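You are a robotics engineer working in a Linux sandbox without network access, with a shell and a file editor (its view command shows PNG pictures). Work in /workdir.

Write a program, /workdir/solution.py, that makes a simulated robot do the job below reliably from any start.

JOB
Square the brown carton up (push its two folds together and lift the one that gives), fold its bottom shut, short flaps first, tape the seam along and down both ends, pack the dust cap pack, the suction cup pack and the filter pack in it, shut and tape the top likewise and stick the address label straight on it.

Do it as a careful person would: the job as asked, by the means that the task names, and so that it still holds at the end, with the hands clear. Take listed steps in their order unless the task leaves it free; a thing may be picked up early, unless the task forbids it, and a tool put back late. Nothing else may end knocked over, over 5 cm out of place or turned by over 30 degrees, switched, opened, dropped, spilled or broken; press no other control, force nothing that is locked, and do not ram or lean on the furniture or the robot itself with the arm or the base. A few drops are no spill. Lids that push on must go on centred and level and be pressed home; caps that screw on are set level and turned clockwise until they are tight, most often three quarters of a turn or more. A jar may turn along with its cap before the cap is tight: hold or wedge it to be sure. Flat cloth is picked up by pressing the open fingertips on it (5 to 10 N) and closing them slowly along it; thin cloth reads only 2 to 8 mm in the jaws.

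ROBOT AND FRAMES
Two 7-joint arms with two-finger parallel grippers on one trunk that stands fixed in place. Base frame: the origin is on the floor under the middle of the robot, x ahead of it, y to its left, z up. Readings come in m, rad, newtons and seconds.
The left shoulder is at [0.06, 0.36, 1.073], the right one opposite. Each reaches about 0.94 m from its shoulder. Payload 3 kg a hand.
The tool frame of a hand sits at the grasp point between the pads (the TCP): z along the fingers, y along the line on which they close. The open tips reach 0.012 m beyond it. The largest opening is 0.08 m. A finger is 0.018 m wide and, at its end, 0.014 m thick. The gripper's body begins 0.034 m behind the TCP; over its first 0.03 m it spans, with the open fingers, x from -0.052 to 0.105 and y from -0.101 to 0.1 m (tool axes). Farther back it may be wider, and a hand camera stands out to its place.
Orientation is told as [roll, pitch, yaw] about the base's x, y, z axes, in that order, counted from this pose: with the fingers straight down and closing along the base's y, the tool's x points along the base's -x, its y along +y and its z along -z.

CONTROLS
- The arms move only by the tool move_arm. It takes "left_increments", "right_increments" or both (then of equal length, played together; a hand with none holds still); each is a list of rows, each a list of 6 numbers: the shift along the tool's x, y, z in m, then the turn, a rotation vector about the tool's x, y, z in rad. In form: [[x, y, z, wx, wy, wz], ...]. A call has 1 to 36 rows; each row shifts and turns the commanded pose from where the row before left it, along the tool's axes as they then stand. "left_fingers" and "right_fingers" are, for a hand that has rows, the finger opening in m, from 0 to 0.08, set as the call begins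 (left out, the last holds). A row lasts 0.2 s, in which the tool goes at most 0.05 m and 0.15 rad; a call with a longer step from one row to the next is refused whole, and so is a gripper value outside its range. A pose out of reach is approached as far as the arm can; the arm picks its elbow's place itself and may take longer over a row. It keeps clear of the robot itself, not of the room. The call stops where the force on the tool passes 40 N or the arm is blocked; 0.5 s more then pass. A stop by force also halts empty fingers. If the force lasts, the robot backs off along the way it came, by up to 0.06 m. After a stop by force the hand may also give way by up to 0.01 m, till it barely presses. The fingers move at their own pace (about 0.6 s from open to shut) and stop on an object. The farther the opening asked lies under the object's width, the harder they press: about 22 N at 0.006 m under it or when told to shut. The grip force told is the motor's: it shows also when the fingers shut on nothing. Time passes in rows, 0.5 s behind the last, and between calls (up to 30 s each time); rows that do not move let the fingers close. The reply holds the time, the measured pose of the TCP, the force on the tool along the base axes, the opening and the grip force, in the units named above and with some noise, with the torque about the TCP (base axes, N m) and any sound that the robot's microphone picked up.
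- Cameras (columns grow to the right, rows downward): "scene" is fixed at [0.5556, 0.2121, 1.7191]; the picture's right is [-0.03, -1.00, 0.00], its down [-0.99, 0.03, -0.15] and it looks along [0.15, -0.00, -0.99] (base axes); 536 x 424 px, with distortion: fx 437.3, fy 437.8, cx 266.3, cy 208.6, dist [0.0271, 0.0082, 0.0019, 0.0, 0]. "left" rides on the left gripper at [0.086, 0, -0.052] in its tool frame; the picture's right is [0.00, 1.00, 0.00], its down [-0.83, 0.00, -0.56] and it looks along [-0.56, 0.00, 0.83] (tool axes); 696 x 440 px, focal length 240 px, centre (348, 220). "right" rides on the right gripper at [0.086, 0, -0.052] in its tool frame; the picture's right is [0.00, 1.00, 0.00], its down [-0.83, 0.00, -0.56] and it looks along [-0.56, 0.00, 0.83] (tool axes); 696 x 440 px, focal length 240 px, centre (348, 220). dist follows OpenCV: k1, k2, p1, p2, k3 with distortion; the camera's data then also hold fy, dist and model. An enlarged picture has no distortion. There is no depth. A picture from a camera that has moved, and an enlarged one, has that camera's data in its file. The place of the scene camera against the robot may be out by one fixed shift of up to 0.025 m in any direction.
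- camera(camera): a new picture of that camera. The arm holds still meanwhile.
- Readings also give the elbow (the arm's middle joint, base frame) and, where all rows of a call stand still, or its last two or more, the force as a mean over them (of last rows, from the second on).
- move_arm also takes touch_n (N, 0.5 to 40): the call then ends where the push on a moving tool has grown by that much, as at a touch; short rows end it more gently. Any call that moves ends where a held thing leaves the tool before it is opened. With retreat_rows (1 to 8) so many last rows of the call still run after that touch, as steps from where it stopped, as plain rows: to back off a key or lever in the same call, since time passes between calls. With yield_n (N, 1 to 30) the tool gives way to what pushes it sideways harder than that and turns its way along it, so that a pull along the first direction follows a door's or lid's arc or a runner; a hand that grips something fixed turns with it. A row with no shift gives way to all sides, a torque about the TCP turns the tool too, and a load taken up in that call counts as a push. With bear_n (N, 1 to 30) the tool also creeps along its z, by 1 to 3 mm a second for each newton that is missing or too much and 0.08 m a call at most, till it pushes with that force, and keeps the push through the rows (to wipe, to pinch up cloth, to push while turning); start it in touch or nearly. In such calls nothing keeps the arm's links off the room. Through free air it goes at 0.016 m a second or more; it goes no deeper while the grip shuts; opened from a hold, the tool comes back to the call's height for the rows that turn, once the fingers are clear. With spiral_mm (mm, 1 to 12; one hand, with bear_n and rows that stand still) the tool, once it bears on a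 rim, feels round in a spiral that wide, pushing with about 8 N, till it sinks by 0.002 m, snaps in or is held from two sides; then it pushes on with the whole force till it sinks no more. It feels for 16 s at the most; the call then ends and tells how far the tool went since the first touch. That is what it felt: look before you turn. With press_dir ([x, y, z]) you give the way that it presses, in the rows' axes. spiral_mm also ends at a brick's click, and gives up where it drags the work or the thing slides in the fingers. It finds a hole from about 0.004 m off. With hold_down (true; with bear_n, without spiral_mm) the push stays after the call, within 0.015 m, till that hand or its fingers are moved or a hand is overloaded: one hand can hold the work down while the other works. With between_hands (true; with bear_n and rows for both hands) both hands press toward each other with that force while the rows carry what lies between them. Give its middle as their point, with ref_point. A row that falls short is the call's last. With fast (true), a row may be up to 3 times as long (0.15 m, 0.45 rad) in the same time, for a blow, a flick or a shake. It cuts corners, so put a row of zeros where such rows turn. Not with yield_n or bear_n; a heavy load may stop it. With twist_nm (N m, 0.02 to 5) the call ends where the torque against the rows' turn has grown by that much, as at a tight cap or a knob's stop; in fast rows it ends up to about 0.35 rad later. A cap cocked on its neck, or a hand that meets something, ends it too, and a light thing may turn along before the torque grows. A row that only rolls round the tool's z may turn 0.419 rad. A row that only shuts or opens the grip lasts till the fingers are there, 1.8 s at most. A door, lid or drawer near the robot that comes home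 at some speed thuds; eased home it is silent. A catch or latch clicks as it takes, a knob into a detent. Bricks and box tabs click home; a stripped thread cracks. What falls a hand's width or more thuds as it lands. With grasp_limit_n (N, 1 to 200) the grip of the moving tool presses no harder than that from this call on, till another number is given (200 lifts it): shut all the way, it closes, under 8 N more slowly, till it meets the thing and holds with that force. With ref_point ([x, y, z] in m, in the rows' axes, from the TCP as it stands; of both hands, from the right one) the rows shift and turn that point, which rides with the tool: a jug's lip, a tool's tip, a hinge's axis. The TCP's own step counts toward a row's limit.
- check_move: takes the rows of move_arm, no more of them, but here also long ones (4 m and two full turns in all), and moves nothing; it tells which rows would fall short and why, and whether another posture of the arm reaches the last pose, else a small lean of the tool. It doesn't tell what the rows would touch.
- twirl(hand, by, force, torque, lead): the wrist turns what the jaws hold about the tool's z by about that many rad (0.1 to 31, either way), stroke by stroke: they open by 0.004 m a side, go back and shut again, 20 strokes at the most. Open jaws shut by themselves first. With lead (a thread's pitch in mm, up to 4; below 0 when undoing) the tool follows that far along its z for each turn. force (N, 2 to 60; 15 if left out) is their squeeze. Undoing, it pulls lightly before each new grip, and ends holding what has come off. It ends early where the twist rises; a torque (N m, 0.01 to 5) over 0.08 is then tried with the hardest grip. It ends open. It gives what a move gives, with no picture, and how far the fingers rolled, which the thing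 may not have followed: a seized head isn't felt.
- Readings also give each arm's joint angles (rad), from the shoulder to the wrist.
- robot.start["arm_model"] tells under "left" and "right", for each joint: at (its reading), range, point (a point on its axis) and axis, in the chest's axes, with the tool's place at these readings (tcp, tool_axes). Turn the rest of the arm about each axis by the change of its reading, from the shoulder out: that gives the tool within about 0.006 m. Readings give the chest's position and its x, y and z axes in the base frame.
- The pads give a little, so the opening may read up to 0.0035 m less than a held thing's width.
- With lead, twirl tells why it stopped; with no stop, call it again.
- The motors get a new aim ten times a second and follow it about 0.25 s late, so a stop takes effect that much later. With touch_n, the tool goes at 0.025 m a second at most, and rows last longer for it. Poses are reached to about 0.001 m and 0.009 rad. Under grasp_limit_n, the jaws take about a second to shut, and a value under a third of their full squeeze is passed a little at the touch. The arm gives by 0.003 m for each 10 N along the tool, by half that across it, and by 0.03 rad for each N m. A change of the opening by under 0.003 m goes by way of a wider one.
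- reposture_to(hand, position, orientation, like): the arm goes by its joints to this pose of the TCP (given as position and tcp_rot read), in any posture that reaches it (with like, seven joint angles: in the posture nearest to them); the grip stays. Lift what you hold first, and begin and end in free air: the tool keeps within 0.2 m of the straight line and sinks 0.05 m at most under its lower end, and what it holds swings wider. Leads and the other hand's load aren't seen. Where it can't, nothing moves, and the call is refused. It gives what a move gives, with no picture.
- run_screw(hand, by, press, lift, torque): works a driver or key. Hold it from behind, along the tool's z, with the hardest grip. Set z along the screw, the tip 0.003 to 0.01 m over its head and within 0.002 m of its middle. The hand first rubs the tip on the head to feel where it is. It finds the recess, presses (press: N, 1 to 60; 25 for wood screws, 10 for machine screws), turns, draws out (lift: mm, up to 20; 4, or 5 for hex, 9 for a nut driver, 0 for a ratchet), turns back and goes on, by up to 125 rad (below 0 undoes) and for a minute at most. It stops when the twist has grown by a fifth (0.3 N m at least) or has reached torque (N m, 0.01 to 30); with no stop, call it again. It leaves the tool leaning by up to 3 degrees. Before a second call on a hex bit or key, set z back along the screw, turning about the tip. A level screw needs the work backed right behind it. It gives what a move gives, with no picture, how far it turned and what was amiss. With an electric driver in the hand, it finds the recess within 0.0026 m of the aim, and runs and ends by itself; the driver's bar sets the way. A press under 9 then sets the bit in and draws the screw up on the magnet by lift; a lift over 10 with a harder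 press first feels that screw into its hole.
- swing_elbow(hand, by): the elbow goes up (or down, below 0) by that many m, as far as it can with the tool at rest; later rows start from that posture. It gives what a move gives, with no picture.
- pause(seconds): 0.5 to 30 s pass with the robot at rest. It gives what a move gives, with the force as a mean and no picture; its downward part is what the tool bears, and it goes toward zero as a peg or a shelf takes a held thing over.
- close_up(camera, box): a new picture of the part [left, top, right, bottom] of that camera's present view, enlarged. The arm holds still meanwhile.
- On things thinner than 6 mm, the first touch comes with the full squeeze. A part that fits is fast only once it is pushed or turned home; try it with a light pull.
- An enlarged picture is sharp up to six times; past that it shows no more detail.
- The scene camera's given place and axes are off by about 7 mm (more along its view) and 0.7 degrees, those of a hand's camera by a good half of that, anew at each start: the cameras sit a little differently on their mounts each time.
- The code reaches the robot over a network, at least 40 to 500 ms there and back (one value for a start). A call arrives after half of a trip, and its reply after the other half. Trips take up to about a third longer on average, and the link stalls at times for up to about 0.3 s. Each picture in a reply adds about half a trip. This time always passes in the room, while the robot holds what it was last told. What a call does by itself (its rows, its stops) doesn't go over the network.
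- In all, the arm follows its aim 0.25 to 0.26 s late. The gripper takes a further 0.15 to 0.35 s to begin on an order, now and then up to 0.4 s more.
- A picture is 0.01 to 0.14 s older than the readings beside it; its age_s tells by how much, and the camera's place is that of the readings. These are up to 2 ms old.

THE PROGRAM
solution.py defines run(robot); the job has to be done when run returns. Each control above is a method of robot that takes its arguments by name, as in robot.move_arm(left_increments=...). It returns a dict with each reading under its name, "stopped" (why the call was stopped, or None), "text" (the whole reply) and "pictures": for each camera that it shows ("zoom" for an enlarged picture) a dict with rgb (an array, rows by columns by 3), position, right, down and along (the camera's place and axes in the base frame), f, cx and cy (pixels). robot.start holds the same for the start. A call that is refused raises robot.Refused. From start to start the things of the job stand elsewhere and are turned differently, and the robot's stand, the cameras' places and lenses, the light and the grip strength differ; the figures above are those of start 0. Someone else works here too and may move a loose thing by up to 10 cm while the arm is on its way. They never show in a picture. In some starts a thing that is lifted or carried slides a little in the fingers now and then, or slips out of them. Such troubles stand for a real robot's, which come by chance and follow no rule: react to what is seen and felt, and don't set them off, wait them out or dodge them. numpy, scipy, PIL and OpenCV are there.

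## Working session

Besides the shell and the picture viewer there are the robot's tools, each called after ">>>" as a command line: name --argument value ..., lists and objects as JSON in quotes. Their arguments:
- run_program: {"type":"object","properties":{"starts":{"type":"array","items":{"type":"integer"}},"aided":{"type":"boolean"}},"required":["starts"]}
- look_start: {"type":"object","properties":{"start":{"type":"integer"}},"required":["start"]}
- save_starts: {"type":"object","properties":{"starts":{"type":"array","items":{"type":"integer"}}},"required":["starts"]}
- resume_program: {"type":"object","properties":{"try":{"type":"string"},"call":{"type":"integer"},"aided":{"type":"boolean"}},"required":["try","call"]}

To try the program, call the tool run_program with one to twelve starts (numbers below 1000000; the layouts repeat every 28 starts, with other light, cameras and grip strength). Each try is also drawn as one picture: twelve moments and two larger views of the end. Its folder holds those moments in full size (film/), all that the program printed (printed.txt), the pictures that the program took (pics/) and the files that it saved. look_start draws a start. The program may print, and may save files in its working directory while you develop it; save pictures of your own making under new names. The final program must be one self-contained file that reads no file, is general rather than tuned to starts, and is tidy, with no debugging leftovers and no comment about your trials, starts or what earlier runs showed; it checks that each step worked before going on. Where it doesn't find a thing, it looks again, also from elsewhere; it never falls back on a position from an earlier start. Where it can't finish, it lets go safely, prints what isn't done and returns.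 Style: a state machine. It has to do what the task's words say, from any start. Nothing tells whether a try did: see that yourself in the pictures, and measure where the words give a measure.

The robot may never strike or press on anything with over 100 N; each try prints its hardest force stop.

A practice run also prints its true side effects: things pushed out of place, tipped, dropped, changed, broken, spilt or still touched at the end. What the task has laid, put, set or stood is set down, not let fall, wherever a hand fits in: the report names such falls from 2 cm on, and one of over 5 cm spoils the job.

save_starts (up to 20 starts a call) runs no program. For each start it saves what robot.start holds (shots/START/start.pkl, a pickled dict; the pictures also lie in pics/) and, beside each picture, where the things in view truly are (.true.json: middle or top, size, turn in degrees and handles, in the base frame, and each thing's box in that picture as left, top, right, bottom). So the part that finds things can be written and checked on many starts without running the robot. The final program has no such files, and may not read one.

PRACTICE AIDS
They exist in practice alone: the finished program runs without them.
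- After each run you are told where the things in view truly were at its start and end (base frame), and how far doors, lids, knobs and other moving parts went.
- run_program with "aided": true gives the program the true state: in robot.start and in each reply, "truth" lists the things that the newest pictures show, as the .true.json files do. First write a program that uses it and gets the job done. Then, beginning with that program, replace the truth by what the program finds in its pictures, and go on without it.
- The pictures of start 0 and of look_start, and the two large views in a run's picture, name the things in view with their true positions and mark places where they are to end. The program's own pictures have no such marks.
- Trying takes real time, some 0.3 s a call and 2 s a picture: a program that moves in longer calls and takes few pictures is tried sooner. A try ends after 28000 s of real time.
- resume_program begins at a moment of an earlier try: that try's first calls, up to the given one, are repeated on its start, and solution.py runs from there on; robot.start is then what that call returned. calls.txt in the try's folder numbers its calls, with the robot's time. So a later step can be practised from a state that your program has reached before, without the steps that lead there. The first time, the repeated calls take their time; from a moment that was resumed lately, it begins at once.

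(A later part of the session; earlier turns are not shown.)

```bash
cd /workdir; cat src/c1_tools.py
```

```text
# ---------------------------------------------------------------- handling the tape gun and the label

TAIL, LABEL_SIDE = 0.046, -0.028
REAR, REAR_TO_NOSE = -0.132, 0.283


def drawn_near(gun):
    """The gun, shifted as far as it takes for the left hand to reach its grasp."""
    return Gun(gun.middle + within_reach('left', *gun_grasp(gun))[0] - gun_grasp(gun)[0], gun.yaw)


class Sticking(Handling):

    def find_gun(self, guess):
        def look(gun):
            above = within_reach('left', *gun_grasp(gun, 0.15))
            self.travel({'left': (level(above[0], 1.0), above[1])}, fingers=0.08)
            self.reposture('left', above, POSTURE['left'])
            return [self.view('left')]

        return self.track('tape gun', guess, look, gun_in, 0.4, ['left'])

    def search_gun(self):
        """Looks for a gun that has fallen, and so may lie any way round and either side up."""
        def fit(views):
            guesses = [Gun((self.table.near + 0.17, self.table.left - 0.42), 0, upturned) for upturned in (False, True)]
            return max((gun_in(views, guess, (0.18, 0.3, 180)) for guess in guesses), key=lambda found: found[1])

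        return self.find_gun(self.search('tape gun', fit, 0.45, ['left']))

    def holds_gun(self):
        return 0.012 < self.gap('left') < 0.036

    def gun_hold(self):
        """How the gun lies in the left hand now."""
        hold = handle_in(self.view('left'), self.pose('left'))
        require(hold and self.holds_gun(), 'the tape gun is not in the hand')
        return hold

    def grip_gun(self, pose, **options):
        self.go('left', within_reach('left', pose[0] + 0.045 * Z, pose[1]), fingers=0.042)
        require(not self.go('left', pose, step=0.005, touch_n=8), 'something is in the way of the fingers')
        self.grip('left', 0.0, 8, **options)
        require(abs(self.gap('left') - HANDLE_WIDTH) < 0.005, 'the fingers have missed the handle')

    def slide_gun(self, gun, goal):
        """Slides the gun over the table by the rear of its handle, which is in reach where its middle is not."""
        self.grip_gun(gun_grasp(gun, 0, Hold(), -0.107))
        self.go('left', gun_grasp(goal, 0, Hold(), -0.107), step=0.01, turn=0.05)
        self.grip('left', 0.042, 3)
        self.shift('left', 0.05 * Z)
        return self.find_gun(goal)

    def swing_gun(self, gun, goal):
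        """Lifts the gun by its rear in a light grip, so that it hangs nose down, and lays it down as the goal lies."""
        p, R = gun_grasp(gun, 0, Hold(), REAR)
        turned = rot(Z, goal.yaw - gun.yaw + 180 * (gun.upturned != goal.upturned)) @ R

        def laying(angle):
            point = goal.handle(REAR + REAR_TO_NOSE * (1 - cos(angle)), REAR_TO_NOSE * sin(angle))
            return point, rot(goal.across, -0.6 * angle) @ turned

        try:
            self.grip_gun((p, R), grasp_limit_n=14)
            hanging = REAR_TO_NOSE + 0.01
            self.go('left', within_reach('left', p + hanging * Z, R), step=0.015, slack=0.03)
            self.go('left', (goal.handle(REAR + 0.1, hanging), turned), (laying(85)[0] + 0.01 * Z, laying(85)[1]), step=0.02, turn=0.1, slack=0.03)
            self.go('left', *[laying(angle) for angle in sweep(85, 3, 3)], slack=0.03)
        finally:
            self.go('left', (level(self.pose('left')[0], p[2] - 0.005), None), step=0.005, touch_n=6, slack=0.05)
            self.grip('left', 0.042, 4, grasp_limit_n=200)
            self.shift('left', 0.05 * Z, slack=0.05)
        return self.find_gun(goal)

    def raise_gun(self, gun, carton):
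        """Brings the gun upright beside the carton. It is never lifted level: so its weight would twist it in the fingers."""
        p, R = gun_grasp(gun)
        edge = level(gun.at(0, -0.062), TABLE)
        rolled = [(edge + turn @ (p - edge), turn @ R) for turn in (rot(gun.along, angle) for angle in sweep(0, 35, 5))]
        self.go('left', *rolled, (rolled[-1][0] + 0.03 * Z, None), step=0.01)
        beside = GUN_HOLD.placed(carton.at(0.22, 0.24, 0.11), ROLLER,
                                 rot(carton.across, -10) @ axes(-carton.across, Z))
        way = [(level(p + share * (beside[0] - p), height), rot(heading(gun.yaw + axis), 38) @ R)
               for share, height, axis in ((0.1, 0.9, 0), (0.3, 0.98, -50), (0.5, 1.04, -100), (0.7, 1.08, -140))]
        self.go('left', *way, beside, turn=0.1)

    def put_gun_down(self, place):
        """Lays the gun down as near to the place as the arm reaches; returns where that is."""
        self.go('left', *[within_reach('left', *gun_grasp(place, up)) for up in (0.22, 0.13)], turn=0.1, slack=0.03)
        require(self.holds_gun(), 'the tape gun is not in the hand')
        hold = handle_in(self.view('left'), self.pose('left')) or GUN_HOLD
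        place = drawn_near(place)
        self.go('left', within_reach('left', *gun_grasp(place, 0.025, hold)), slack=0.015)
        self.shift('left', -0.04 * Z, step=0.002, touch_n=6)
        self.grip('left', 0.042, 4)
        self.go('left', within_reach('left', *gun_grasp(place, 0.15, hold)), step=0.02, slack=0.03)
        return place

    def lay_tape(self, carton, hold):
        """Runs the gun up the near wall, along the seam and down the far wall, and cuts the tape there.

        `hold` tells how the gun lies in the left hand. The right hand starts on the seam. The push and the
        gun's lean are kept such that the gun is levered as little as can be in the fingers."""
        ahead, top, roller = carton.along, LONG_CREASE + CARD / 2, hold.point(ROLLER)
        on_walls = np.clip(0.21 * self.reply['left_grip_force'], 4.8, 6)

        def gun(along, up, lean, across=0.0):
            return hold.placed(carton.at(along, across, top + up), ROLLER, rot(carton.across, lean) @ axes(-carton.across, Z))

        def where():
            offset = self.point('left', roller) - carton.at(up=top)
            return offset @ ahead, offset[2]

        def roll(along, up, lean, normal, rows=0, most=7.5, **options):
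            """Rolls on while pressing on a face; `normal` is 0 for the top and -90 or 90 for the walls."""
            toward = -Z * cos(normal) - ahead * sin(normal)
            push = min(most, np.interp(normal, [-90, -45, 0, 45, 90], [on_walls, 6, 7.5, 5.5, on_walls - 0.8]))
            if np.linalg.norm(self.force('left')) < 2:  # A wrist that feels next to nothing counts the push from here on.
                push = max(1, push + (self.force('left') - weight) @ toward)
            self.go('left', gun(along, up, lean), step=0.004, turn=0.04, hold=rows, press=toward, bear_n=float(push), slack=0.015, **options)

        def round_edge(first, leans, done):
            """Rolls round an edge in short steps, each along the face on which the roller is felt to bear; returns the last lean."""
            normal, farthest, lean = first, first, leans[0]
            for _ in range(24):
                (along, up), lag = where(), np.interp(farthest - first, [15, 45, 80], leans) - lean
                lag = min(lag, 0.8 * self.joint_room('left', 7)[1] - 3)
                stride, lean = 0.0035 * (lag < 14), lean + min(lag, 14)
                roll(along + stride * cos(normal), up - stride * sin(normal), lean, normal, 3)
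                felt = (self.force('left') - weight) @ np.column_stack([ahead, Z])
                normal = math.degrees(math.atan2(*felt)) + 10 if np.linalg.norm(felt) > 2 else normal + 25
                normal = float(np.clip(normal, first, first + 90))
                farthest = max(farthest, normal)
                if normal > first + 80 and done(*where()):
                    break
            return lean

        def move_right_hand_aside():
            self.shift('right', 0.025 * Z, step=0.005)
            self.shift('right', -0.065 * carton.across, step=0.02)
            self.shift('right', -0.021 * Z, step=0.004)
            self.shift('right', 0 * Z, hold=8, bear_n=14, press=-Z, hold_down=True)

        def cut():
            self.heard = ''
            for lean in (62, 48, 42, 37, 32, 27):
                roll(where()[0], -TAIL, lean, 90, 3, most=4)
                if 'snap' in self.heard:
                    return

        def leave():
            along, up = where()
            along += np.sign(along) * 0.025
            self.go('left', (self.point('left', 0 * Z) + np.sign(along) * 0.025 * ahead, None), step=0.005, slack=0.05)
            self.go('left', gun(along, 0.06, np.clip(200 * along, -25, 30)), gun(0.22, 0.08, 0, 0.24), step=0.025, slack=0.03)

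        self.go('left', gun(0, 0.05, -10, 0.18), gun(-0.15, 0.04, -25), gun(-0.145, -TAIL, -42), turn=0.1, hold=5)
        weight = self.force('left')
        try:
            self.go('left', gun(-0.13, -TAIL, -42), step=0.003)
            roll(-0.128, -TAIL, -42, -90, 14)
            near = where()[0]
            require(abs(near + 0.126) < 0.02, 'the roller does not meet the near wall')
            roll(near, -0.005, -42, -90)
            round_edge(-90, (-42, -35, -10), lambda along, up: along > near + 0.018)
            roll(max(near + 0.03, where()[0]), where()[1], -8, 0, 4, hold_down=True)
            move_right_hand_aside()
            for along, lean in ((-0.03, 8), (0.04, 22), (0.075, 38), (near + 0.228, 50)):
                roll(along, where()[1], lean, 0)
            lean = round_edge(0, (50, 76, 76), lambda along, up: up < -0.008)
            roll(where()[0], -TAIL, lean, 90)
            cut()
        finally:
            leave()
        self.shift('right', 0.02 * Z, step=0.005)
        self.shift('right', 0.12 * Z - 0.1 * carton.across - 0.1 * X)

    def find_label(self, guess):
        def look(label):
            pose = label_grasp(label, 0.04, 0.06)
            self.travel({'right': pose}, fingers=0.056)
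            if self.joint_room('right', 6)[0] < 7:
                self.go('right', high('right', *pose), slack=0.1)
                self.reposture('right', high('right', *pose), WRIST_TURNED_OVER)
                self.travel({'right': pose})
            return [self.view('right')]

        return self.track('label', guess, look, label_in, 0.3, ['right'])

    def take_label(self, label):
        """Pinches the end that stands out from the feeder and peels the label off."""
        self.go('right', label_grasp(label, 0.04), fingers=0.056, slack=0.003)
        self.go('right', label_grasp(label), step=0.008, slack=0.003)
        self.grip('right', 0.0, 7)
        self.go('right', *[label_grasp(label, *place) for place in ((0.03, 0.005), (0.06, 0.035), (0.09, 0.085))], step=0.005)

    def label_hold(self, carton):
        """How the label lies in the right hand, seen from above by the left one; None if it is not there."""
        self.travel({'right': (carton.at(-0.074, LABEL_SIDE, 0.172), axes(carton.along * cos(30) - Z * sin(30), -carton.across))})
        self.travel({'left': (carton.at(0.07, LABEL_SIDE, 0.25), down(carton.yaw - 180))}, fingers=0.08)
        hold, contrast = hold_in(self.view('left'), self.pose('right'), HELD_LABEL_EDGES, (0.016, 0.016, 24))
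        self.shift('left', 0.1 * carton.across)
        return hold if contrast > 0.22 else None

    def lay_label(self, carton, hold):
        """Sets the label's free end on the carton, lowers the rest, and lets go while the left hand holds that end down."""
        top = LONG_CREASE + CARD / 2

        def lowered(angle, pitch, up=0.0):
            point = carton.at(0.057 - 0.072 * cos(angle), LABEL_SIDE, top + 0.002 + 0.072 * sin(angle) + up)
            return hold.placed(point, vec(0, 0, 0.043), axes(carton.along * cos(pitch) - Z * sin(pitch), -carton.across))

        def finger(up, along=0.034, across=0.0):
            R = side_axes('left', rot(Z, -70) @ carton.across, -Z, 59)
            return placed(carton.at(along, LABEL_SIDE + across, top + up), LOWER_EDGE, R)

        self.travel({'left': finger(0.06, 0.08, 0.06)}, fingers=0.002)
        self.go('right', lowered(42, 30, 0.03))
        self.go('right', *[lowered(*at) for at in ((42, 30), (35, 33), (25, 40), (12, 47))], step=0.005)
        self.go('left', finger(0.025, 0.05), finger(0.005), step=0.015)
        self.shift('left', 0 * Z, hold=8, bear_n=10, press=-Z, hold_down=True)
        self.grip('right', 0.012, 3)
        self.shift('right', -0.03 * self.pose('right')[1][:, 2], step=0.003)
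        self.shift('right', 0.05 * Z - 0.1 * carton.along - 0.1 * carton.across)
        self.shift('left', 0.03 * Z, step=0.006)

    def press_label(self, label):
        """Presses the label on with both fingertips, from its far end to its near one."""
        for along in (0.038, 0.0, -0.038):
            p, R = placed(level(label.at(along), TABLE + label.size[2]), TIP, down(label.yaw - 180))
            self.go('left', (level(self.pose('left')[0], p[2] + 0.035), None), (p + 0.035 * Z, R), (p + 0.005 * Z, R), step=0.015, fingers=0.022)
            self.shift('left', 0 * Z, hold=8, bear_n=10, press=-Z)
        self.shift('left', 0.03 * Z, step=0.006)
```

```bash
cd /workdir; cat src/e0_job.py
```

```text
# ---------------------------------------------------------------- the job

WORK_YAW = 32
STEPS = ('square the carton', 'shut and tape the bottom', 'pack the three packs', 'shut and tape the top', 'stick the label on')

# The stances while the bottom or the top is being shut, and the angle at which the left long flap then starts.
End = namedtuple('End', 'open ajar shut left_angle')
BOTTOM, TOP = End(UPENDED, UPENDED_AJAR, UPENDED_SHUT, 0), End(UPRIGHT_WIDE, UPRIGHT_AJAR, UPRIGHT_SHUT, -48)

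# The state in which to go on after a setback, where it is not the same again.
AFTER_SETBACK = {'square_carton': 'check_square', 'check_square': 'align_carton', 'fold_right': 'fold_short',
                 'fold_left': 'shut_again', 'tape': 'check_tape', 'return_gun': 'check_tape', 'tidy_gun': 'take_label_off',
                 'take_label_off': 'stick_label', 'stick_label': 'check_label'}


class Job(Packing):
    """A state machine: each state is a method that does one step, checks it and returns the name of the next."""

    def __init__(self, robot):
        super().__init__(robot)
        self.done, self.spot, self.end, self.tapings = [], None, BOTTOM, Counter()
        self.gun_home, self.gun_in_hand, self.gun_fell, self.gun_lies = None, False, False, None

    def run(self):
        state, visits, setbacks = 'survey', Counter(), Counter()
        while state:
            try:
                visits[state] += 1
                require(visits[state] < (30 if state in ('align_carton', 'clear_packs', 'pack') else 10), 'it gets no further')
                state = getattr(self, state)()
            except Trouble as trouble:
                print(f'{state}: {trouble}')
                setbacks[state] += 1
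                going_on = setbacks[state] < 5
                recovered = self.recover(['left'] if going_on and state == 'fetch_gun' else HANDS)
                state = AFTER_SETBACK.get(state, state) if going_on and recovered else None
        if set(STEPS) - set(self.done):
            print('Not done:', ', '.join(step for step in STEPS if step not in self.done))

    def recover(self, hands):
        """Puts down what is held, lifts these hands clear and looks for what was lost; tells whether that worked."""
        for _ in range(3):
            try:
                self.let_go(hands)
                if self.carried:
                    self.find_lost_pack(self.carried[0])
                if self.gun_fell:
                    self.right_fallen_gun()
                return True
            except Trouble as trouble:
                print(f'recovering: {trouble}')
        return False

    def let_go(self, hands):
        if self.gun_in_hand:
            self.call('pause', seconds=1)
            self.gun_fell = not self.holds_gun()
            if not self.gun_fell:
                self.shift('left', max(0.02, 1.02 - self.point('left', ROLLER)[2]) * Z, step=0.02, slack=0.05)
                self.gun = self.put_gun_down(self.gun_home)
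            self.gun_in_hand = False
        if self.carried and self.holds_pack():
            self.set_down(self.packs[self.carried[0]])
        for hand in hands:
            p, R = self.pose(hand)
            if p[2] < ABOVE_ALL - 0.01:
                back = p - 0.025 * R[:, 2]
                self.go(hand, within_reach(hand, back, R), within_reach(hand, back + 0.02 * Z, R), step=0.005, slack=0.03,
                        fingers=min(0.08, self.gap(hand) + 0.012))
        for hand in sorted(hands, key=lambda hand: -self.pose(hand)[0][2]):
            self.withdraw(hand)
            self.ease(hand)

    def find_lost_pack(self, name):
        if self.carton and self.packs_in_carton(name):
            self.packed[name] = self.packs.pop(name)
        else:
            self.packs[name] = self.search_pack(name, shapes(name))
        self.carried = None

    def right_fallen_gun(self):
        """Lays the gun so that it can be taken up again. If it is not on the table any more, the job goes on without it."""
        self.gun_fell = False
        self.gun = self.search_gun()
        if self.gun.upturned or abs(wrap(self.gun.yaw)) > 45:
            self.gun_fell = True
            self.gun = self.swing_gun(self.gun, Gun(self.spot + vec(0.1, 0.39, 0), 25))
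            self.gun_fell = False

    # ------------------------------------------------------------ parts of several states

    def bring(self, spot, yaw):
        """Looks for the carton and sets it on the spot, if it is not there."""
        for _ in range(3):
            self.carton = self.find_carton(self.carton)
            goal = Carton(spot, yaw, self.carton.stance)
            if apart(self.carton, goal) < 0.02 and abs(self.carton.yaw - yaw) < 5:
                return
            low = self.carton.middle[2] < TABLE + 0.1
            self.carry(self.carton, goal, 0, (-0.03, 0.038 if low else 0))
            self.carton = goal
        raise Trouble('the carton does not stay on its spot')

    def tip(self, stance, grip=(0, 0)):
        goal = Carton(self.spot, 0, stance)
        self.carry(self.carton, goal, 90, grip)
        self.carton = goal

    def label_place(self):
        return Block(self.carton.at(-0.007, LABEL_SIDE), self.carton.yaw, (*LABEL[:2], UPRIGHT_SHUT.size[2] + 0.001))

    def packs_in_carton(self, name):
        """Whether the pack's colour shows on the carton's floor."""
        self.travel({'left': (level(self.carton.at(0, 0.12), 1.07), side_axes('left', self.carton.across, -Z, 90))}, fingers=0.08)
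        view = self.view('left')
        floor = grid((0, 0, 0), (0.09, 0.05, 0), (0.004, 0.004, 1)) @ self.carton.axes.T + self.carton.middle
        colours = sample(view.colour, view.pixels(floor))
        return np.mean(likeness(name, colours) * (colours[:, 0] > 4)) > 0.01

    # ------------------------------------------------------------ states

    def survey(self):
        self.overview(OVERVIEWS[0])
        for hand in HANDS:
            self.calibrate(hand)
        views = self.overview(OVERVIEWS[0])
        self.find_table(views)
        near, right, left = self.table
        self.spot = vec(near + 0.095, 0.19 - 0.8 * max(0, near - 0.53), 0)
        middle = vec(near + 0.22, (right + left) / 2, 0)
        self.flat = self.search('flat carton', lambda views: flat_in(views, Block(middle - 0.07 * X - 0.1 * Y, -90, FLAT), (0.15, 0.24, 60)),
                                0.14, seen=views)
        self.gun = self.search('tape gun', lambda views: gun_in(views[:1], Gun(middle + 0.25 * Y, 0), (0.18, 0.27, 60)),
                               0.35, seen=views)
        self.label = self.search('label', lambda views: label_in(views[1:], Block(middle - 0.35 * Y, 0, LABEL), (0.18, 0.27, 56)),
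                                 0.3, seen=views)
        views = views[1:] + self.overview(OVERVIEWS[1])
        self.packs = {name: self.search_pack(name, [size], views) for name, size in PACKS.items()}
        return 'align_carton'

    def align_carton(self):
        """Slides the flat carton to where both hands reach its folds; packs on that way are moved first."""
        self.carton = None
        goal = Block(self.spot + vec(0.005, 0.1, 0), -90, FLAT)
        way = sliding_way(self.flat, goal, self.fixtures(), self.packs.values())
        blocking = [name for name, pack in self.packs.items() if min(place.gap_to(pack) for place in way[1:]) < 0.005]
        if blocking and self.improve(blocking, True):
            return 'align_carton'
        self.withdraw('right')
        self.flat = self.find_flat(self.flat)
        if apart(self.flat, goal) < 0.012 and abs(self.flat.yaw - goal.yaw) < 4:
            return 'clear_packs'
        if apart(self.flat, way[0]) < 0.012:
            self.drag(sliding_way(self.flat, goal, self.fixtures(), self.packs.values()))
            self.flat = self.find_flat(goal)
        return 'align_carton'

    def clear_packs(self):
        waiting = [name for name, pack in self.packs.items() if self.in_the_way(pack)]
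        if waiting:
            require(self.improve(waiting, True), f'the {waiting[0]} cannot be moved out of the way')
            return 'clear_packs'
        self.withdraw('right')
        before, self.flat = self.flat, self.find_flat(self.flat)
        return 'square_carton' if apart(before, self.flat) < 0.01 else 'align_carton'

    def square_carton(self):
        self.push_open(self.flat)
        self.bend_walls(self.flat, 132)
        return 'check_square'

    def check_square(self):
        self.carton = self.find_carton(Carton(self.flat.at(0.095), self.flat.yaw + 90, TUBE))
        require(abs(self.carton.skew) < 12, 'the carton does not stay square')
        self.done.append(STEPS[0])
        return 'upend_carton'

    def upend_carton(self):
        self.tip(UPENDED)
        return 'fold_short'

    def fold_short(self):
        self.carton = self.carton.as_in(self.end.open)
        self.bring(self.spot, WORK_YAW)
        self.fold_short_flaps(self.carton)
        self.cover_short_flaps(self.carton)
        return 'fold_right'

    def fold_right(self):
        self.shut_right_flap(self.carton, self.end.left_angle)
        return 'fold_left'

    def fold_left(self):
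        self.carton = self.carton.as_in(self.end.shut)
        self.shut_left_flap(self.carton, self.end.left_angle)
        return 'fetch_gun'

    def shut_again(self):
        """Sets the right hand to long flaps that have sprung up part of the way; if they are upright, all is folded anew."""
        self.carton = self.find_carton(self.carton, stances=self.end[:3])
        if self.carton.stance is self.end.open:
            return 'fold_short'
        self.bring(self.spot, WORK_YAW)
        self.take_seam_posture(self.carton)
        self.go('right', *[within_reach('right', *on_long_flap('right', self.carton, 30, reach, 0.02, 50)) for reach in (0.13, FLAP)],
                *folding_right_flap(self.carton, 29, COVERED))
        return 'fold_right'

    def fetch_gun(self):
        """Brings the gun upright beside the carton, while the right hand keeps the seam shut."""
        self.shift('right', 0 * Z, hold=3, bear_n=13, press=-Z, hold_down=True)
        self.carton = self.find_carton(self.carton, ['left'])
        before, self.gun = self.gun, self.find_gun(self.gun)
        if self.gun_home is None or apart(before, self.gun) > 0.03:
            self.gun_home = self.gun
        if apart(self.gun, drawn_near(self.gun)) > 0.006:
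            self.gun = self.slide_gun(self.gun, drawn_near(self.gun))
        self.grip_gun(gun_grasp(self.gun))
        self.gun_in_hand = True
        self.raise_gun(self.gun, self.carton)
        hold = self.gun_hold()
        turned, slid = abs(hold.angle - GUN_HOLD.angle), np.linalg.norm(hold.slide)
        require(turned < 9 and slid < 0.012, 'the tape gun has slipped in the fingers')
        self.gun_lies = GUN_HOLD if turned < 1.5 and slid < 0.003 else hold
        return 'tape'

    def tape(self):
        self.tapings[self.end] += 1
        self.lay_tape(self.carton, self.gun_lies)
        return 'return_gun'

    def return_gun(self):
        self.gun = self.put_gun_down(self.gun_home)
        self.gun_in_hand = False
        return 'check_tape'

    def check_tape(self):
        self.carton = self.find_carton(self.carton, stances=self.end[:3])
        missing = self.missing_tape(self.carton)
        if missing and self.tapings[self.end] < 3:
            return 'shut_again'
        self.carton = self.carton.as_in(self.end.shut)
        if missing:
            print(f'No tape shows on the {missing}')
        else:
            self.done.append(STEPS[1] if self.end is BOTTOM else STEPS[3])
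        return 'turn_on_end' if self.end is BOTTOM else 'tidy_gun'

    def tidy_gun(self):
        """Slides the gun back to where it lay at first, if it could not be laid down there."""
        self.gun = self.find_gun(self.gun)
        if apart(self.gun, self.gun_home) < 0.02 and abs(wrap(self.gun.yaw - self.gun_home.yaw)) < 10:
            return 'take_label_off'
        self.gun = self.slide_gun(self.gun, self.gun_home)
        return 'tidy_gun'

    def turn_on_end(self):
        self.bring(self.spot, 0)
        self.tip(ON_END)
        return 'turn_upright'

    def turn_upright(self):
        self.carton = self.find_carton(self.carton)
        self.tip(UPRIGHT, (-0.036, 0))
        self.end = TOP
        return 'make_room'

    def make_room(self):
        self.bring(self.spot, WORK_YAW)
        self.open_left_flap(self.carton)
        self.carton = self.carton.as_in(UPRIGHT_WIDE)
        return 'pack'

    def pack(self):
        if not self.packs:
            self.done.append(STEPS[2])
            return 'fold_short'
        self.carton = self.find_carton(self.carton)
        name = next(iter(self.packs))
        grasp = self.packing_grasp(name, self.packs[name])
        if grasp is None:
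            require(self.improve([name], False), f'the {name} cannot be reached')
        elif self.hover(name, 'left', grasp.aimed(self.packs[name])):
            self.lift(name, grasp)
            _, along, roll = PLACES[name]
            below = self.packed['suction cup pack'].size[2] if name == 'filter pack' else 0
            self.lower_into(self.carton, along, roll, TABLE + 0.009 + below + self.packs[name].size[2] + 0.0003 * roll)
            require(self.packs_in_carton(name), f'the {name} does not show in the carton')
            self.packed[name], self.carried = self.packs.pop(name), None
        return 'pack'

    def take_label_off(self):
        hand = np.vstack([hand_points(label_grasp(self.label, back), 0.056) for back in (0, 0.04)])
        spots = [self.spot + shift * Y for shift in np.arange(0, 0.1, 0.02)]
        self.bring(max(spots, key=lambda spot: min(0.025, Carton(spot, WORK_YAW, UPRIGHT_SHUT).hull.distance(hand))), WORK_YAW)
        self.withdraw('left')
        self.label = self.find_label(self.label)
        self.take_label(self.label)
        return 'stick_label'

    def stick_label(self):
        self.grip('right', 0.0)
        hold = self.label_hold(self.carton)
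        if hold is None:
            return 'take_label_off'
        self.lay_label(self.carton, hold)
        return 'check_label'

    def check_label(self):
        self.carton = self.find_carton(self.carton)
        label, contrast = label_in(self.look_at(self.carton), self.label_place(), (0.06, 0.04, 24), WHITER)
        if contrast < 0.22:
            return 'stick_label'
        self.withdraw('right')
        self.press_label(label)
        self.carton = self.find_carton(self.carton)
        label, contrast = label_in(self.look_at(self.carton), label, (0.02, 0.02, 8), WHITER)
        require(contrast > 0.25, 'the label has come off')
        if abs(label.yaw - self.carton.yaw) < 5:
            self.done.append(STEPS[4])
        return 'finish'

    def finish(self):
        self.withdraw(*HANDS)
        return None


def run(robot):
    Job(robot).run()
```

```bash
cd /workdir; cat src/c0_moves.py
```

```text
# ---------------------------------------------------------------- handling the carton

ASKEW = 25
COVERED = 46  # From this angle on, a long flap presses risen short flaps down instead of jamming on them.

TIP = vec(0, 0, 0.012)
UPPER_EDGE, LOWER_EDGE = vec(-0.009, 0, 0.012), vec(0.009, 0, 0.012)
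INNER_EDGE = vec(0, 0.04, 0.0115)
ROLLER = vec(-0.1786, -0.032, 0.004)
GUN_HOLD = Hold(turn=-12)

# Joint angles in which the arms leave each other room while the left one tapes and the right one holds the seam.
POSTURE = {'left': (-0.2, 0.8, 0.7, 1.4, -0.5, 0.9, -0.4), 'right': (0.35, 0.9, 0.3, 1.0, 0.65, 1.0, -1.52)}
WRIST_TURNED_OVER = (-0.2, 0.6, 0.6, 1.7, -2.55, 0.3, 0.6)


def sliding_way(first, last, fixtures, packs):
    """Places on a way from the first to the last, bowed so that it keeps clear of other things."""
    def way(bow):
        return [Block(first.middle + s * (last.middle - first.middle) + sin(180 * s) * bow,
                      first.yaw + s * (last.yaw - first.yaw), first.size) for s in np.linspace(0, 1, 9)]

    def room(way, block):
        return np.clip(min(block.gap_to(place) for place in way[1:-1]), -0.01, 0.01)

    ways = [way(0 * X)] + [way(size * heading(angle)) for size in (0.015, 0.03) for angle in range(90, 271, 45)]
    return max(ways, key=lambda way: sum(5 * room(way, block) for block in fixtures) + sum(room(way, pack) for pack in packs))


def gun_grasp(gun, up=0.0, hold=GUN_HOLD, along=-0.037):
    return hold.placed(gun.handle(along, up), np.zeros(3), down(wrap(gun.yaw, -25, 180)))


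def label_grasp(label, back=0.0, up=0.0):
    R = axes(label.along * cos(30) - Z * sin(30), -label.across)
    return placed(level(label.at(-0.015 - back), TABLE + LABEL[2] + 0.002 + up), vec(0, 0, 0.031), R)


def on_long_flap(hand, carton, angle, reach=0.055, gap=0.0, slant=43):
    """A fingertip on the outside of that hand's long flap, folded in by the angle, this far from its crease."""
    outward = SIDE[hand] * carton.across
    flap, normal = Z * cos(angle) - outward * sin(angle), outward * cos(angle) + Z * sin(angle)
    R = side_axes(hand, rot(Z, -ASKEW if hand == 'right' else 0) @ carton.across, -Z, slant)
    gap += CARD / 2 + (0.009 * abs(normal @ R[:, 0]) if reach < FLAP else 0)
    point = carton.at(0.038, SIDE[hand] * SHORT / 2, LONG_CREASE) + reach * flap + gap * normal
    return placed(point, TIP + vec(0, -0.014 * np.sign(R[:, 1] @ carton.along), 0), R)


def folding_right_flap(carton, first, last):
    """The right hand's way between these angles of its long flap. Halfway it leans well back, to leave the left hand room."""
    marks = (29, COVERED, 62)
    return [on_long_flap('right', carton, a, np.interp(a, marks, (FLAP, 0.068, 0.06)), 0, np.interp(a, marks, (50, 35, 43)))
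            for a in sweep(first, last, 3)]


def spoke(flat, angle):
    """The direction from the flat carton's lower crease to its left fold, once that is lifted by the angle."""
    return Z * sin(angle) - flat.along * cos(angle)


def both(pose_of, values):
    """The ways of both hands through pose_of(hand, value)."""
    return {hand: [pose_of(hand, value) for value in values] for hand in HANDS}


def sweep(first, last, step):
    return np.linspace(first, last, max(1, math.ceil(abs(last - first) / step)) + 1)[1:]


class Handling(Sight):

    def over_table(self, hand, p, R, height):
        """The pose at this height and well in from the table's edge: things are not carried over the floor."""
        return within_reach(hand, vec(max(p[0], self.table.near + 0.14), p[1], height), R)

    def drag(self, way):
        """Slides the flat carton through these places under the left hand's fingertips."""
        def pose(flat, up):
            creep = np.clip(0.8 * (flat.yaw - way[0].yaw), -20, 20)
            return placed(flat.at(0.025, 0, 0.0045 + up), TIP, down(flat.yaw + 90 + creep))

        self.go('left', pose(way[0], 0.1), pose(way[0], 0.015), fingers=0.08)
        self.shift('left', -0.025 * Z, step=0.002, touch_n=3)
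        self.shift('left', 0 * Z, hold=5, bear_n=8, press=-Z)
        up = self.pose('left')[0][2] - pose(way[0], 0)[0][2]
        self.go('left', *[pose(flat, up) for flat in way[1:]], step=0.007, turn=0.03, bear_n=8, press=-Z)
        self.shift('left', 0.03 * Z, step=0.01)

    def lifter(self, flat, point, tilt):
        """The left hand with the inside of its left fingertip at this point of the carton's left fold."""
        return placed(point, INNER_EDGE, rot(flat.across, -tilt) @ down(flat.yaw + 90))

    def push_open(self, flat):
        """Pushes the folds together and lifts the left one, until its long wall stands nearly upright."""
        def stop(out, up):
            return level(flat.at(FLAT[0] / 2 + out), TABLE + up), rot(flat.across, 48) @ down(flat.yaw)

        def lifter(up):
            return self.lifter(flat, level(flat.at(-FLAT[0] / 2 - 0.012), TABLE + up), 10)

        def lift(first, last):
            start = self.point('left', INNER_EDGE) - LONG * spoke(flat, first)
            push = self.force('left') @ spoke(flat, first)
            require(first < 20 or push > 1, 'the fold slipped off the finger')
            inward = np.clip(0.0006 * (np.interp(last, [16, 28, 80], [20, 9, 7]) - push), -0.004, 0.004)
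            self.go('left', *[self.lifter(flat, start + (LONG - inward * (a - first) / (last - first)) * spoke(flat, a),
                                          np.interp(a, [0, 30, 50, 75], [10, 20, 20, 6]))
                              for a in sweep(first, last, min(2, (last - first) / 3))])

        self.move({'left': [lifter(0.1), lifter(0.012)], 'right': [stop(0.025, 0.15), stop(0.025, 0.025)]},
                  fingers={'left': 0.08, 'right': 0.04})
        for hand, up in (('left', 0.001), ('right', 0.003)):
            self.shift(hand, -0.018 * Z, step=0.001, touch_n=2)
            self.shift(hand, up * Z)
        self.shift_both(lambda h: (0.026 if h == 'left' else -0.011) * flat.along, step=0.003)
        angles = (0, 1, 3, 6, 9, 12, 15, 19, 24, 30, 38, 46, 54, 62, 69, 75)
        for first, last in zip(angles, angles[1:]):
            try:
                lift(first, last)
            except Trouble:
                self.shift('left', 0 * Z, hold=4, bear_n=6, press=-spoke(flat, last))
                lift(min(last - 1, math.degrees(math.asin((self.point('left', INNER_EDGE)[2] - TABLE - 0.006) / LONG))), last)
        self.shift('left', 0 * Z, hold=5, bear_n=8, press=-spoke(flat, 85))
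        self.go('right', *[(self.pose('right')[0] + out * flat.along + up * Z, None) for out, up in ((0.025, 0.005), (0.1, 0.12))])

    def bend_walls(self, flat, farthest):
        """Bends the opened carton well past square and keeps it there, so that it springs back to square.

        The left fingertip rides on the upper left edge; the right hand props the upper right one."""
        def arc(first, last, share=1.0):
            start = self.point('left', INNER_EDGE)
            return [start + LONG * (spoke(flat, a) - spoke(flat, first)) * vec(share, share, 1) for a in sweep(first, last, 1.5)]

        def lifter(points):
            return [self.lifter(flat, point, 6) for point in points]

        def prop(point):
            return placed(point + (SHORT + 0.003) * flat.along, vec(-0.009, 0, 0), side_axes('right', -flat.along, -Z, 42))

        def bear(first, last, newtons):
            self.go('left', *lifter(arc(first, last)), hold=3, bear_n=newtons, press=-spoke(flat, (first + last) / 2))

        def angle():
            return 90 + math.degrees(math.acos(min(1, (self.point('left', INNER_EDGE)[2] - TABLE - 0.002) / LONG)))

        self.go('right', (level(flat.at(0.42), 1.0), side_axes('right', -flat.along, -Z, 60)))
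        for first in (82, 92, 102):
            bear(first, first + 10, 6)
        way = arc(angle(), farthest, 0.8)
        self.go('right', prop(way[-1] + 0.04 * flat.along), prop(way[-1]), step=0.02)
        self.go('left', *lifter(way))
        self.call('pause', seconds=30)
        way = arc(angle(), 122)
        self.move({'left': lifter(way), 'right': [prop(point) for point in way]})
        bear(angle(), 110, 4)
        bear(angle(), 91, 4)
        self.shift('left', 0.012 * Z, step=0.001)
        self.shift('left', 0.08 * Z)

    def carry(self, carton, goal, tip, grip=(0.0, 0.0)):
        """Squeezes the long walls between both hands and sets the carton down at the goal.

        On the way it is tipped away from the robot by `tip` degrees. `grip` is where it is held: along, up."""
        lean = -55 if tip else -10

        def grasp(hand, spread, lean=lean, rise=0.0):
            toward = -Z * cos(lean) - carton.along * sin(lean)
            point = carton.at(grip[0], SIDE[hand] * (SHORT / 2 + CARD / 2 + spread), grip[1] + rise)
            return placed(point, UPPER_EDGE, side_axes(hand, carton.across, toward, 42))

        self.move({h: [grasp(h, 0.06, lean / 2, 0.14), grasp(h, 0.035, rise=0.04), grasp(h, 0.018)] for h in HANDS}, fingers=0.04)
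        self.move(both(grasp, [0.003]), step=0.003)
        squeeze = dict(bear_n=7, between_hands=True)
        self.shift_both(lambda h: 0 * Z, hold=10, **squeeze)
        held = {hand: self.pose(hand) for hand in HANDS}
        width = (self.point('left', UPPER_EDGE) - self.point('right', UPPER_EDGE)) @ carton.across
        require(abs(width - SHORT) < 0.02, 'the carton is not between the hands')

        def carried(hand, state):
            middle, yaw, angle = state
            turn = rot(Z, yaw - carton.yaw) @ rot(carton.across, angle)
            return middle + turn @ (held[hand][0] - carton.middle), turn @ held[hand][1]

        high = TABLE + 0.18 if tip else carton.middle[2] + 0.015
        way = [(level(carton.middle, high), carton.yaw, 0)]
        way += [(level(carton.middle + s * (goal.middle - carton.middle), high),
                 carton.yaw + s * (goal.yaw - carton.yaw), tip * s) for s in sweep(0, 1, 1 / 15)]
        self.move(both(carried, way + [(goal.at(up=0.008), goal.yaw, tip)]), step=0.015, **squeeze)
        for up in (0.003, 0.001, -0.001, -0.003, -0.005, -0.007):
            self.move(both(carried, [(goal.at(up=up), goal.yaw, tip)]), step=0.001, hold=3, **squeeze)
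            if self.force('left')[2] + self.force('right')[2] > 2:
                break
        self.shift_both(lambda h: SIDE[h] * 0.012 * goal.across, step=0.003)
        self.shift_both(lambda h: SIDE[h] * 0.03 * goal.across + 0.09 * Z)

    def fold_short_flaps(self, carton):
        """Each hand bends one short flap in well past level, so that it springs back less."""
        def pose(hand, angle, reach=0.04, gap=0.0):
            outward, lean = SIDE[hand] * carton.along, np.interp(angle, [20, 90], [0, 15])
            R = axes(-Z * cos(lean) - outward * sin(lean), SIDE[hand] * carton.across)
            flap, normal = Z * cos(angle) - outward * sin(angle), outward * cos(angle) + Z * sin(angle)
            gap += CARD / 2 + 0.007 * abs(sin(angle - 90 + lean))
            point = carton.at(SIDE[hand] * LONG / 2, 0, SHORT_CREASE) + reach * flap + gap * normal
            return placed(point, vec(0, -0.047 * np.sign(R[:, 1] @ outward), 0.012), R)

        self.move({h: [(level(self.pose(h)[0], carton.middle[2] + 0.19), None), pose(h, 0, 0.14, 0.014), pose(h, 0, 0.045, 0.014)]
                   for h in HANDS}, fingers=0.08)
        self.move(both(pose, sweep(-5, 124, 5)))
        self.call('pause', seconds=6)
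        self.move(both(pose, sweep(124, 55, 8)))
        self.shift_both(lambda h: 0.09 * Z)

    def take_seam_posture(self, carton):
        """Brings the right hand above its long flap, in the posture that leaves the left arm room."""
        above = within_reach('right', *on_long_flap('right', carton, 0, 0.15, 0.025))
        rising = within_reach('right', level(self.pose('right')[0], above[0][2]), self.pose('right')[1])
        self.move({'left': [(carton.at(0.03, 0.2, 0.19), None)], 'right': [(None, None), rising, above]},
                  fingers={'left': 0.08, 'right': 0.002}, slack=0.03)
        self.reposture('right', above, POSTURE['right'])

    def cover_short_flaps(self, carton):
        """The left hand keeps the short flaps down until the right long flap covers them.

        That flap is first led by its edge, pressing down, so that the light carton does not slide."""
        def on_edge(angle, gap=0.0):
            return on_long_flap('right', carton, angle, FLAP, gap, 50)

        def holding(up):
            return placed(carton.at(0, 0.052, SHORT_CREASE + CARD / 2 + up), UPPER_EDGE, side_axes('left', carton.across, -Z, 102))

        self.take_seam_posture(carton)
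        self.go('right', within_reach('right', *on_long_flap('right', carton, 0, 0.11, 0.025)), on_edge(0, 0.02))
        self.go('left', holding(0.13), holding(0.045), fingers=0.08)
        self.go('left', holding(-0.002), step=0.004)
        self.go('right', on_edge(0, -0.005), step=0.003)
        self.shift('right', 0 * Z, hold=5, bear_n=10, press=-Z)
        angle = 3
        while angle < 29 and (offset := self.pose('right')[0] - on_edge(angle)[0])[2] > -0.006:
            first, angle = angle, angle + 13
            self.go('right', *[(on_edge(a)[0] + offset, None) for a in sweep(first, angle, 2)],
                    bear_n=10, press=-Z * cos(angle) - carton.across * sin(angle))
        self.go('right', *folding_right_flap(carton, angle, COVERED))
        self.go('left', holding(0.125), step=0.015)

    def shut_right_flap(self, carton, left_angle):
        """The left hand waits behind its own flap, which stands at that angle, while the right one folds on."""
        self.go('left', on_long_flap('left', carton, left_angle, 0.115, 0.035), on_long_flap('left', carton, left_angle, gap=0.015),
                fingers=0.03)
        require(not self.go('right', *folding_right_flap(carton, COVERED, 84), touch_n=20), 'the long flap is jammed')
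        self.go('right', *folding_right_flap(carton, 84, 90))
        self.shift('right', 0 * Z, hold=6, bear_n=12, press=-Z, hold_down=True)

    def shut_left_flap(self, carton, left_angle):
        """The right hand ends on the seam and keeps both flaps shut."""
        self.go('left', *[on_long_flap('left', carton, a) for a in sweep(left_angle - 5, 92, 4)], hold=2)
        self.shift('left', 0 * Z, hold=6, bear_n=15, press=-Z, hold_down=True)
        to_seam = (carton.middle - self.point('right', LOWER_EDGE)) @ carton.across
        self.shift('right', to_seam * carton.across, step=0.003, hold=2, bear_n=5, press=-Z, fingers=0.05)
        self.shift('right', 0 * Z, hold=8, bear_n=13, press=-Z, hold_down=True)
        self.shift('left', 0.02 * Z, step=0.004)
        self.shift('left', 0.1 * Z + 0.12 * carton.across)

    def open_left_flap(self, carton):
        """Bends the left long flap outward to make room for a hand; the right hand steadies the carton."""
        def hook(angle, reach=0.055, gap=0.0):
            flap, normal = Z * cos(angle) + carton.across * sin(angle), Z * sin(angle) - carton.across * cos(angle)
            point = carton.at(-0.02, SHORT / 2, LONG_CREASE) + reach * flap + (CARD / 2 + gap) * normal
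            return placed(point, LOWER_EDGE, side_axes('left', carton.across, -Z, 70))

        def pinch(up):
            return carton.at(-0.03, -SHORT / 2, LONG_CREASE + FLAP + up), down(carton.yaw)

        self.move({'left': [hook(0, 0.13, 0.018), hook(0, 0.055, 0.018)], 'right': [pinch(0.05), pinch(-0.012)]}, fingers=0.03)
        self.grip('right', 0.0)
        self.shift('right', 0 * Z, hold=5, bear_n=6, press=-Z, hold_down=True)
        self.go('left', *[hook(a) for a in sweep(-10, 85, 5)])
        self.call('pause', seconds=5)
        self.go('left', *[hook(a) for a in sweep(85, 35, 10)], hook(35, 0.1, 0.04))
        self.grip('right', 0.03, 3)
        self.shift_both(lambda h: 0.08 * Z + (h == 'left') * 0.12 * carton.across)

    def lower_into(self, carton, along, roll, height):
        """Sets the held pack down in the carton, with the hand rolled toward the far end and its camera over the open flap."""
        R = rot(carton.across, -roll) @ rot(carton.along, 10) @ axes(-Z, carton.across)
        end = level(carton.at(along, 0.001 + 0.004 * roll / 35), height)
        lead = 0.01 * roll / 35 * carton.along
        way = [(level(end + lead, 0.97), R), (level(end + lead, 0.85), R), (level(end, 0.835), R)]
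        self.go('left', self.over_table('left', *self.pose('left'), 1.0), (level(end, 1.02), R))
        self.go('left', way[0])
        self.go('left', *way[1:], step=0.008)
        self.go('left', (end, R), step=0.002, touch_n=3)
        self.grip('left', self.gap('left') + 0.01, 4)
        self.go('left', *way[::-1], step=0.015)
```

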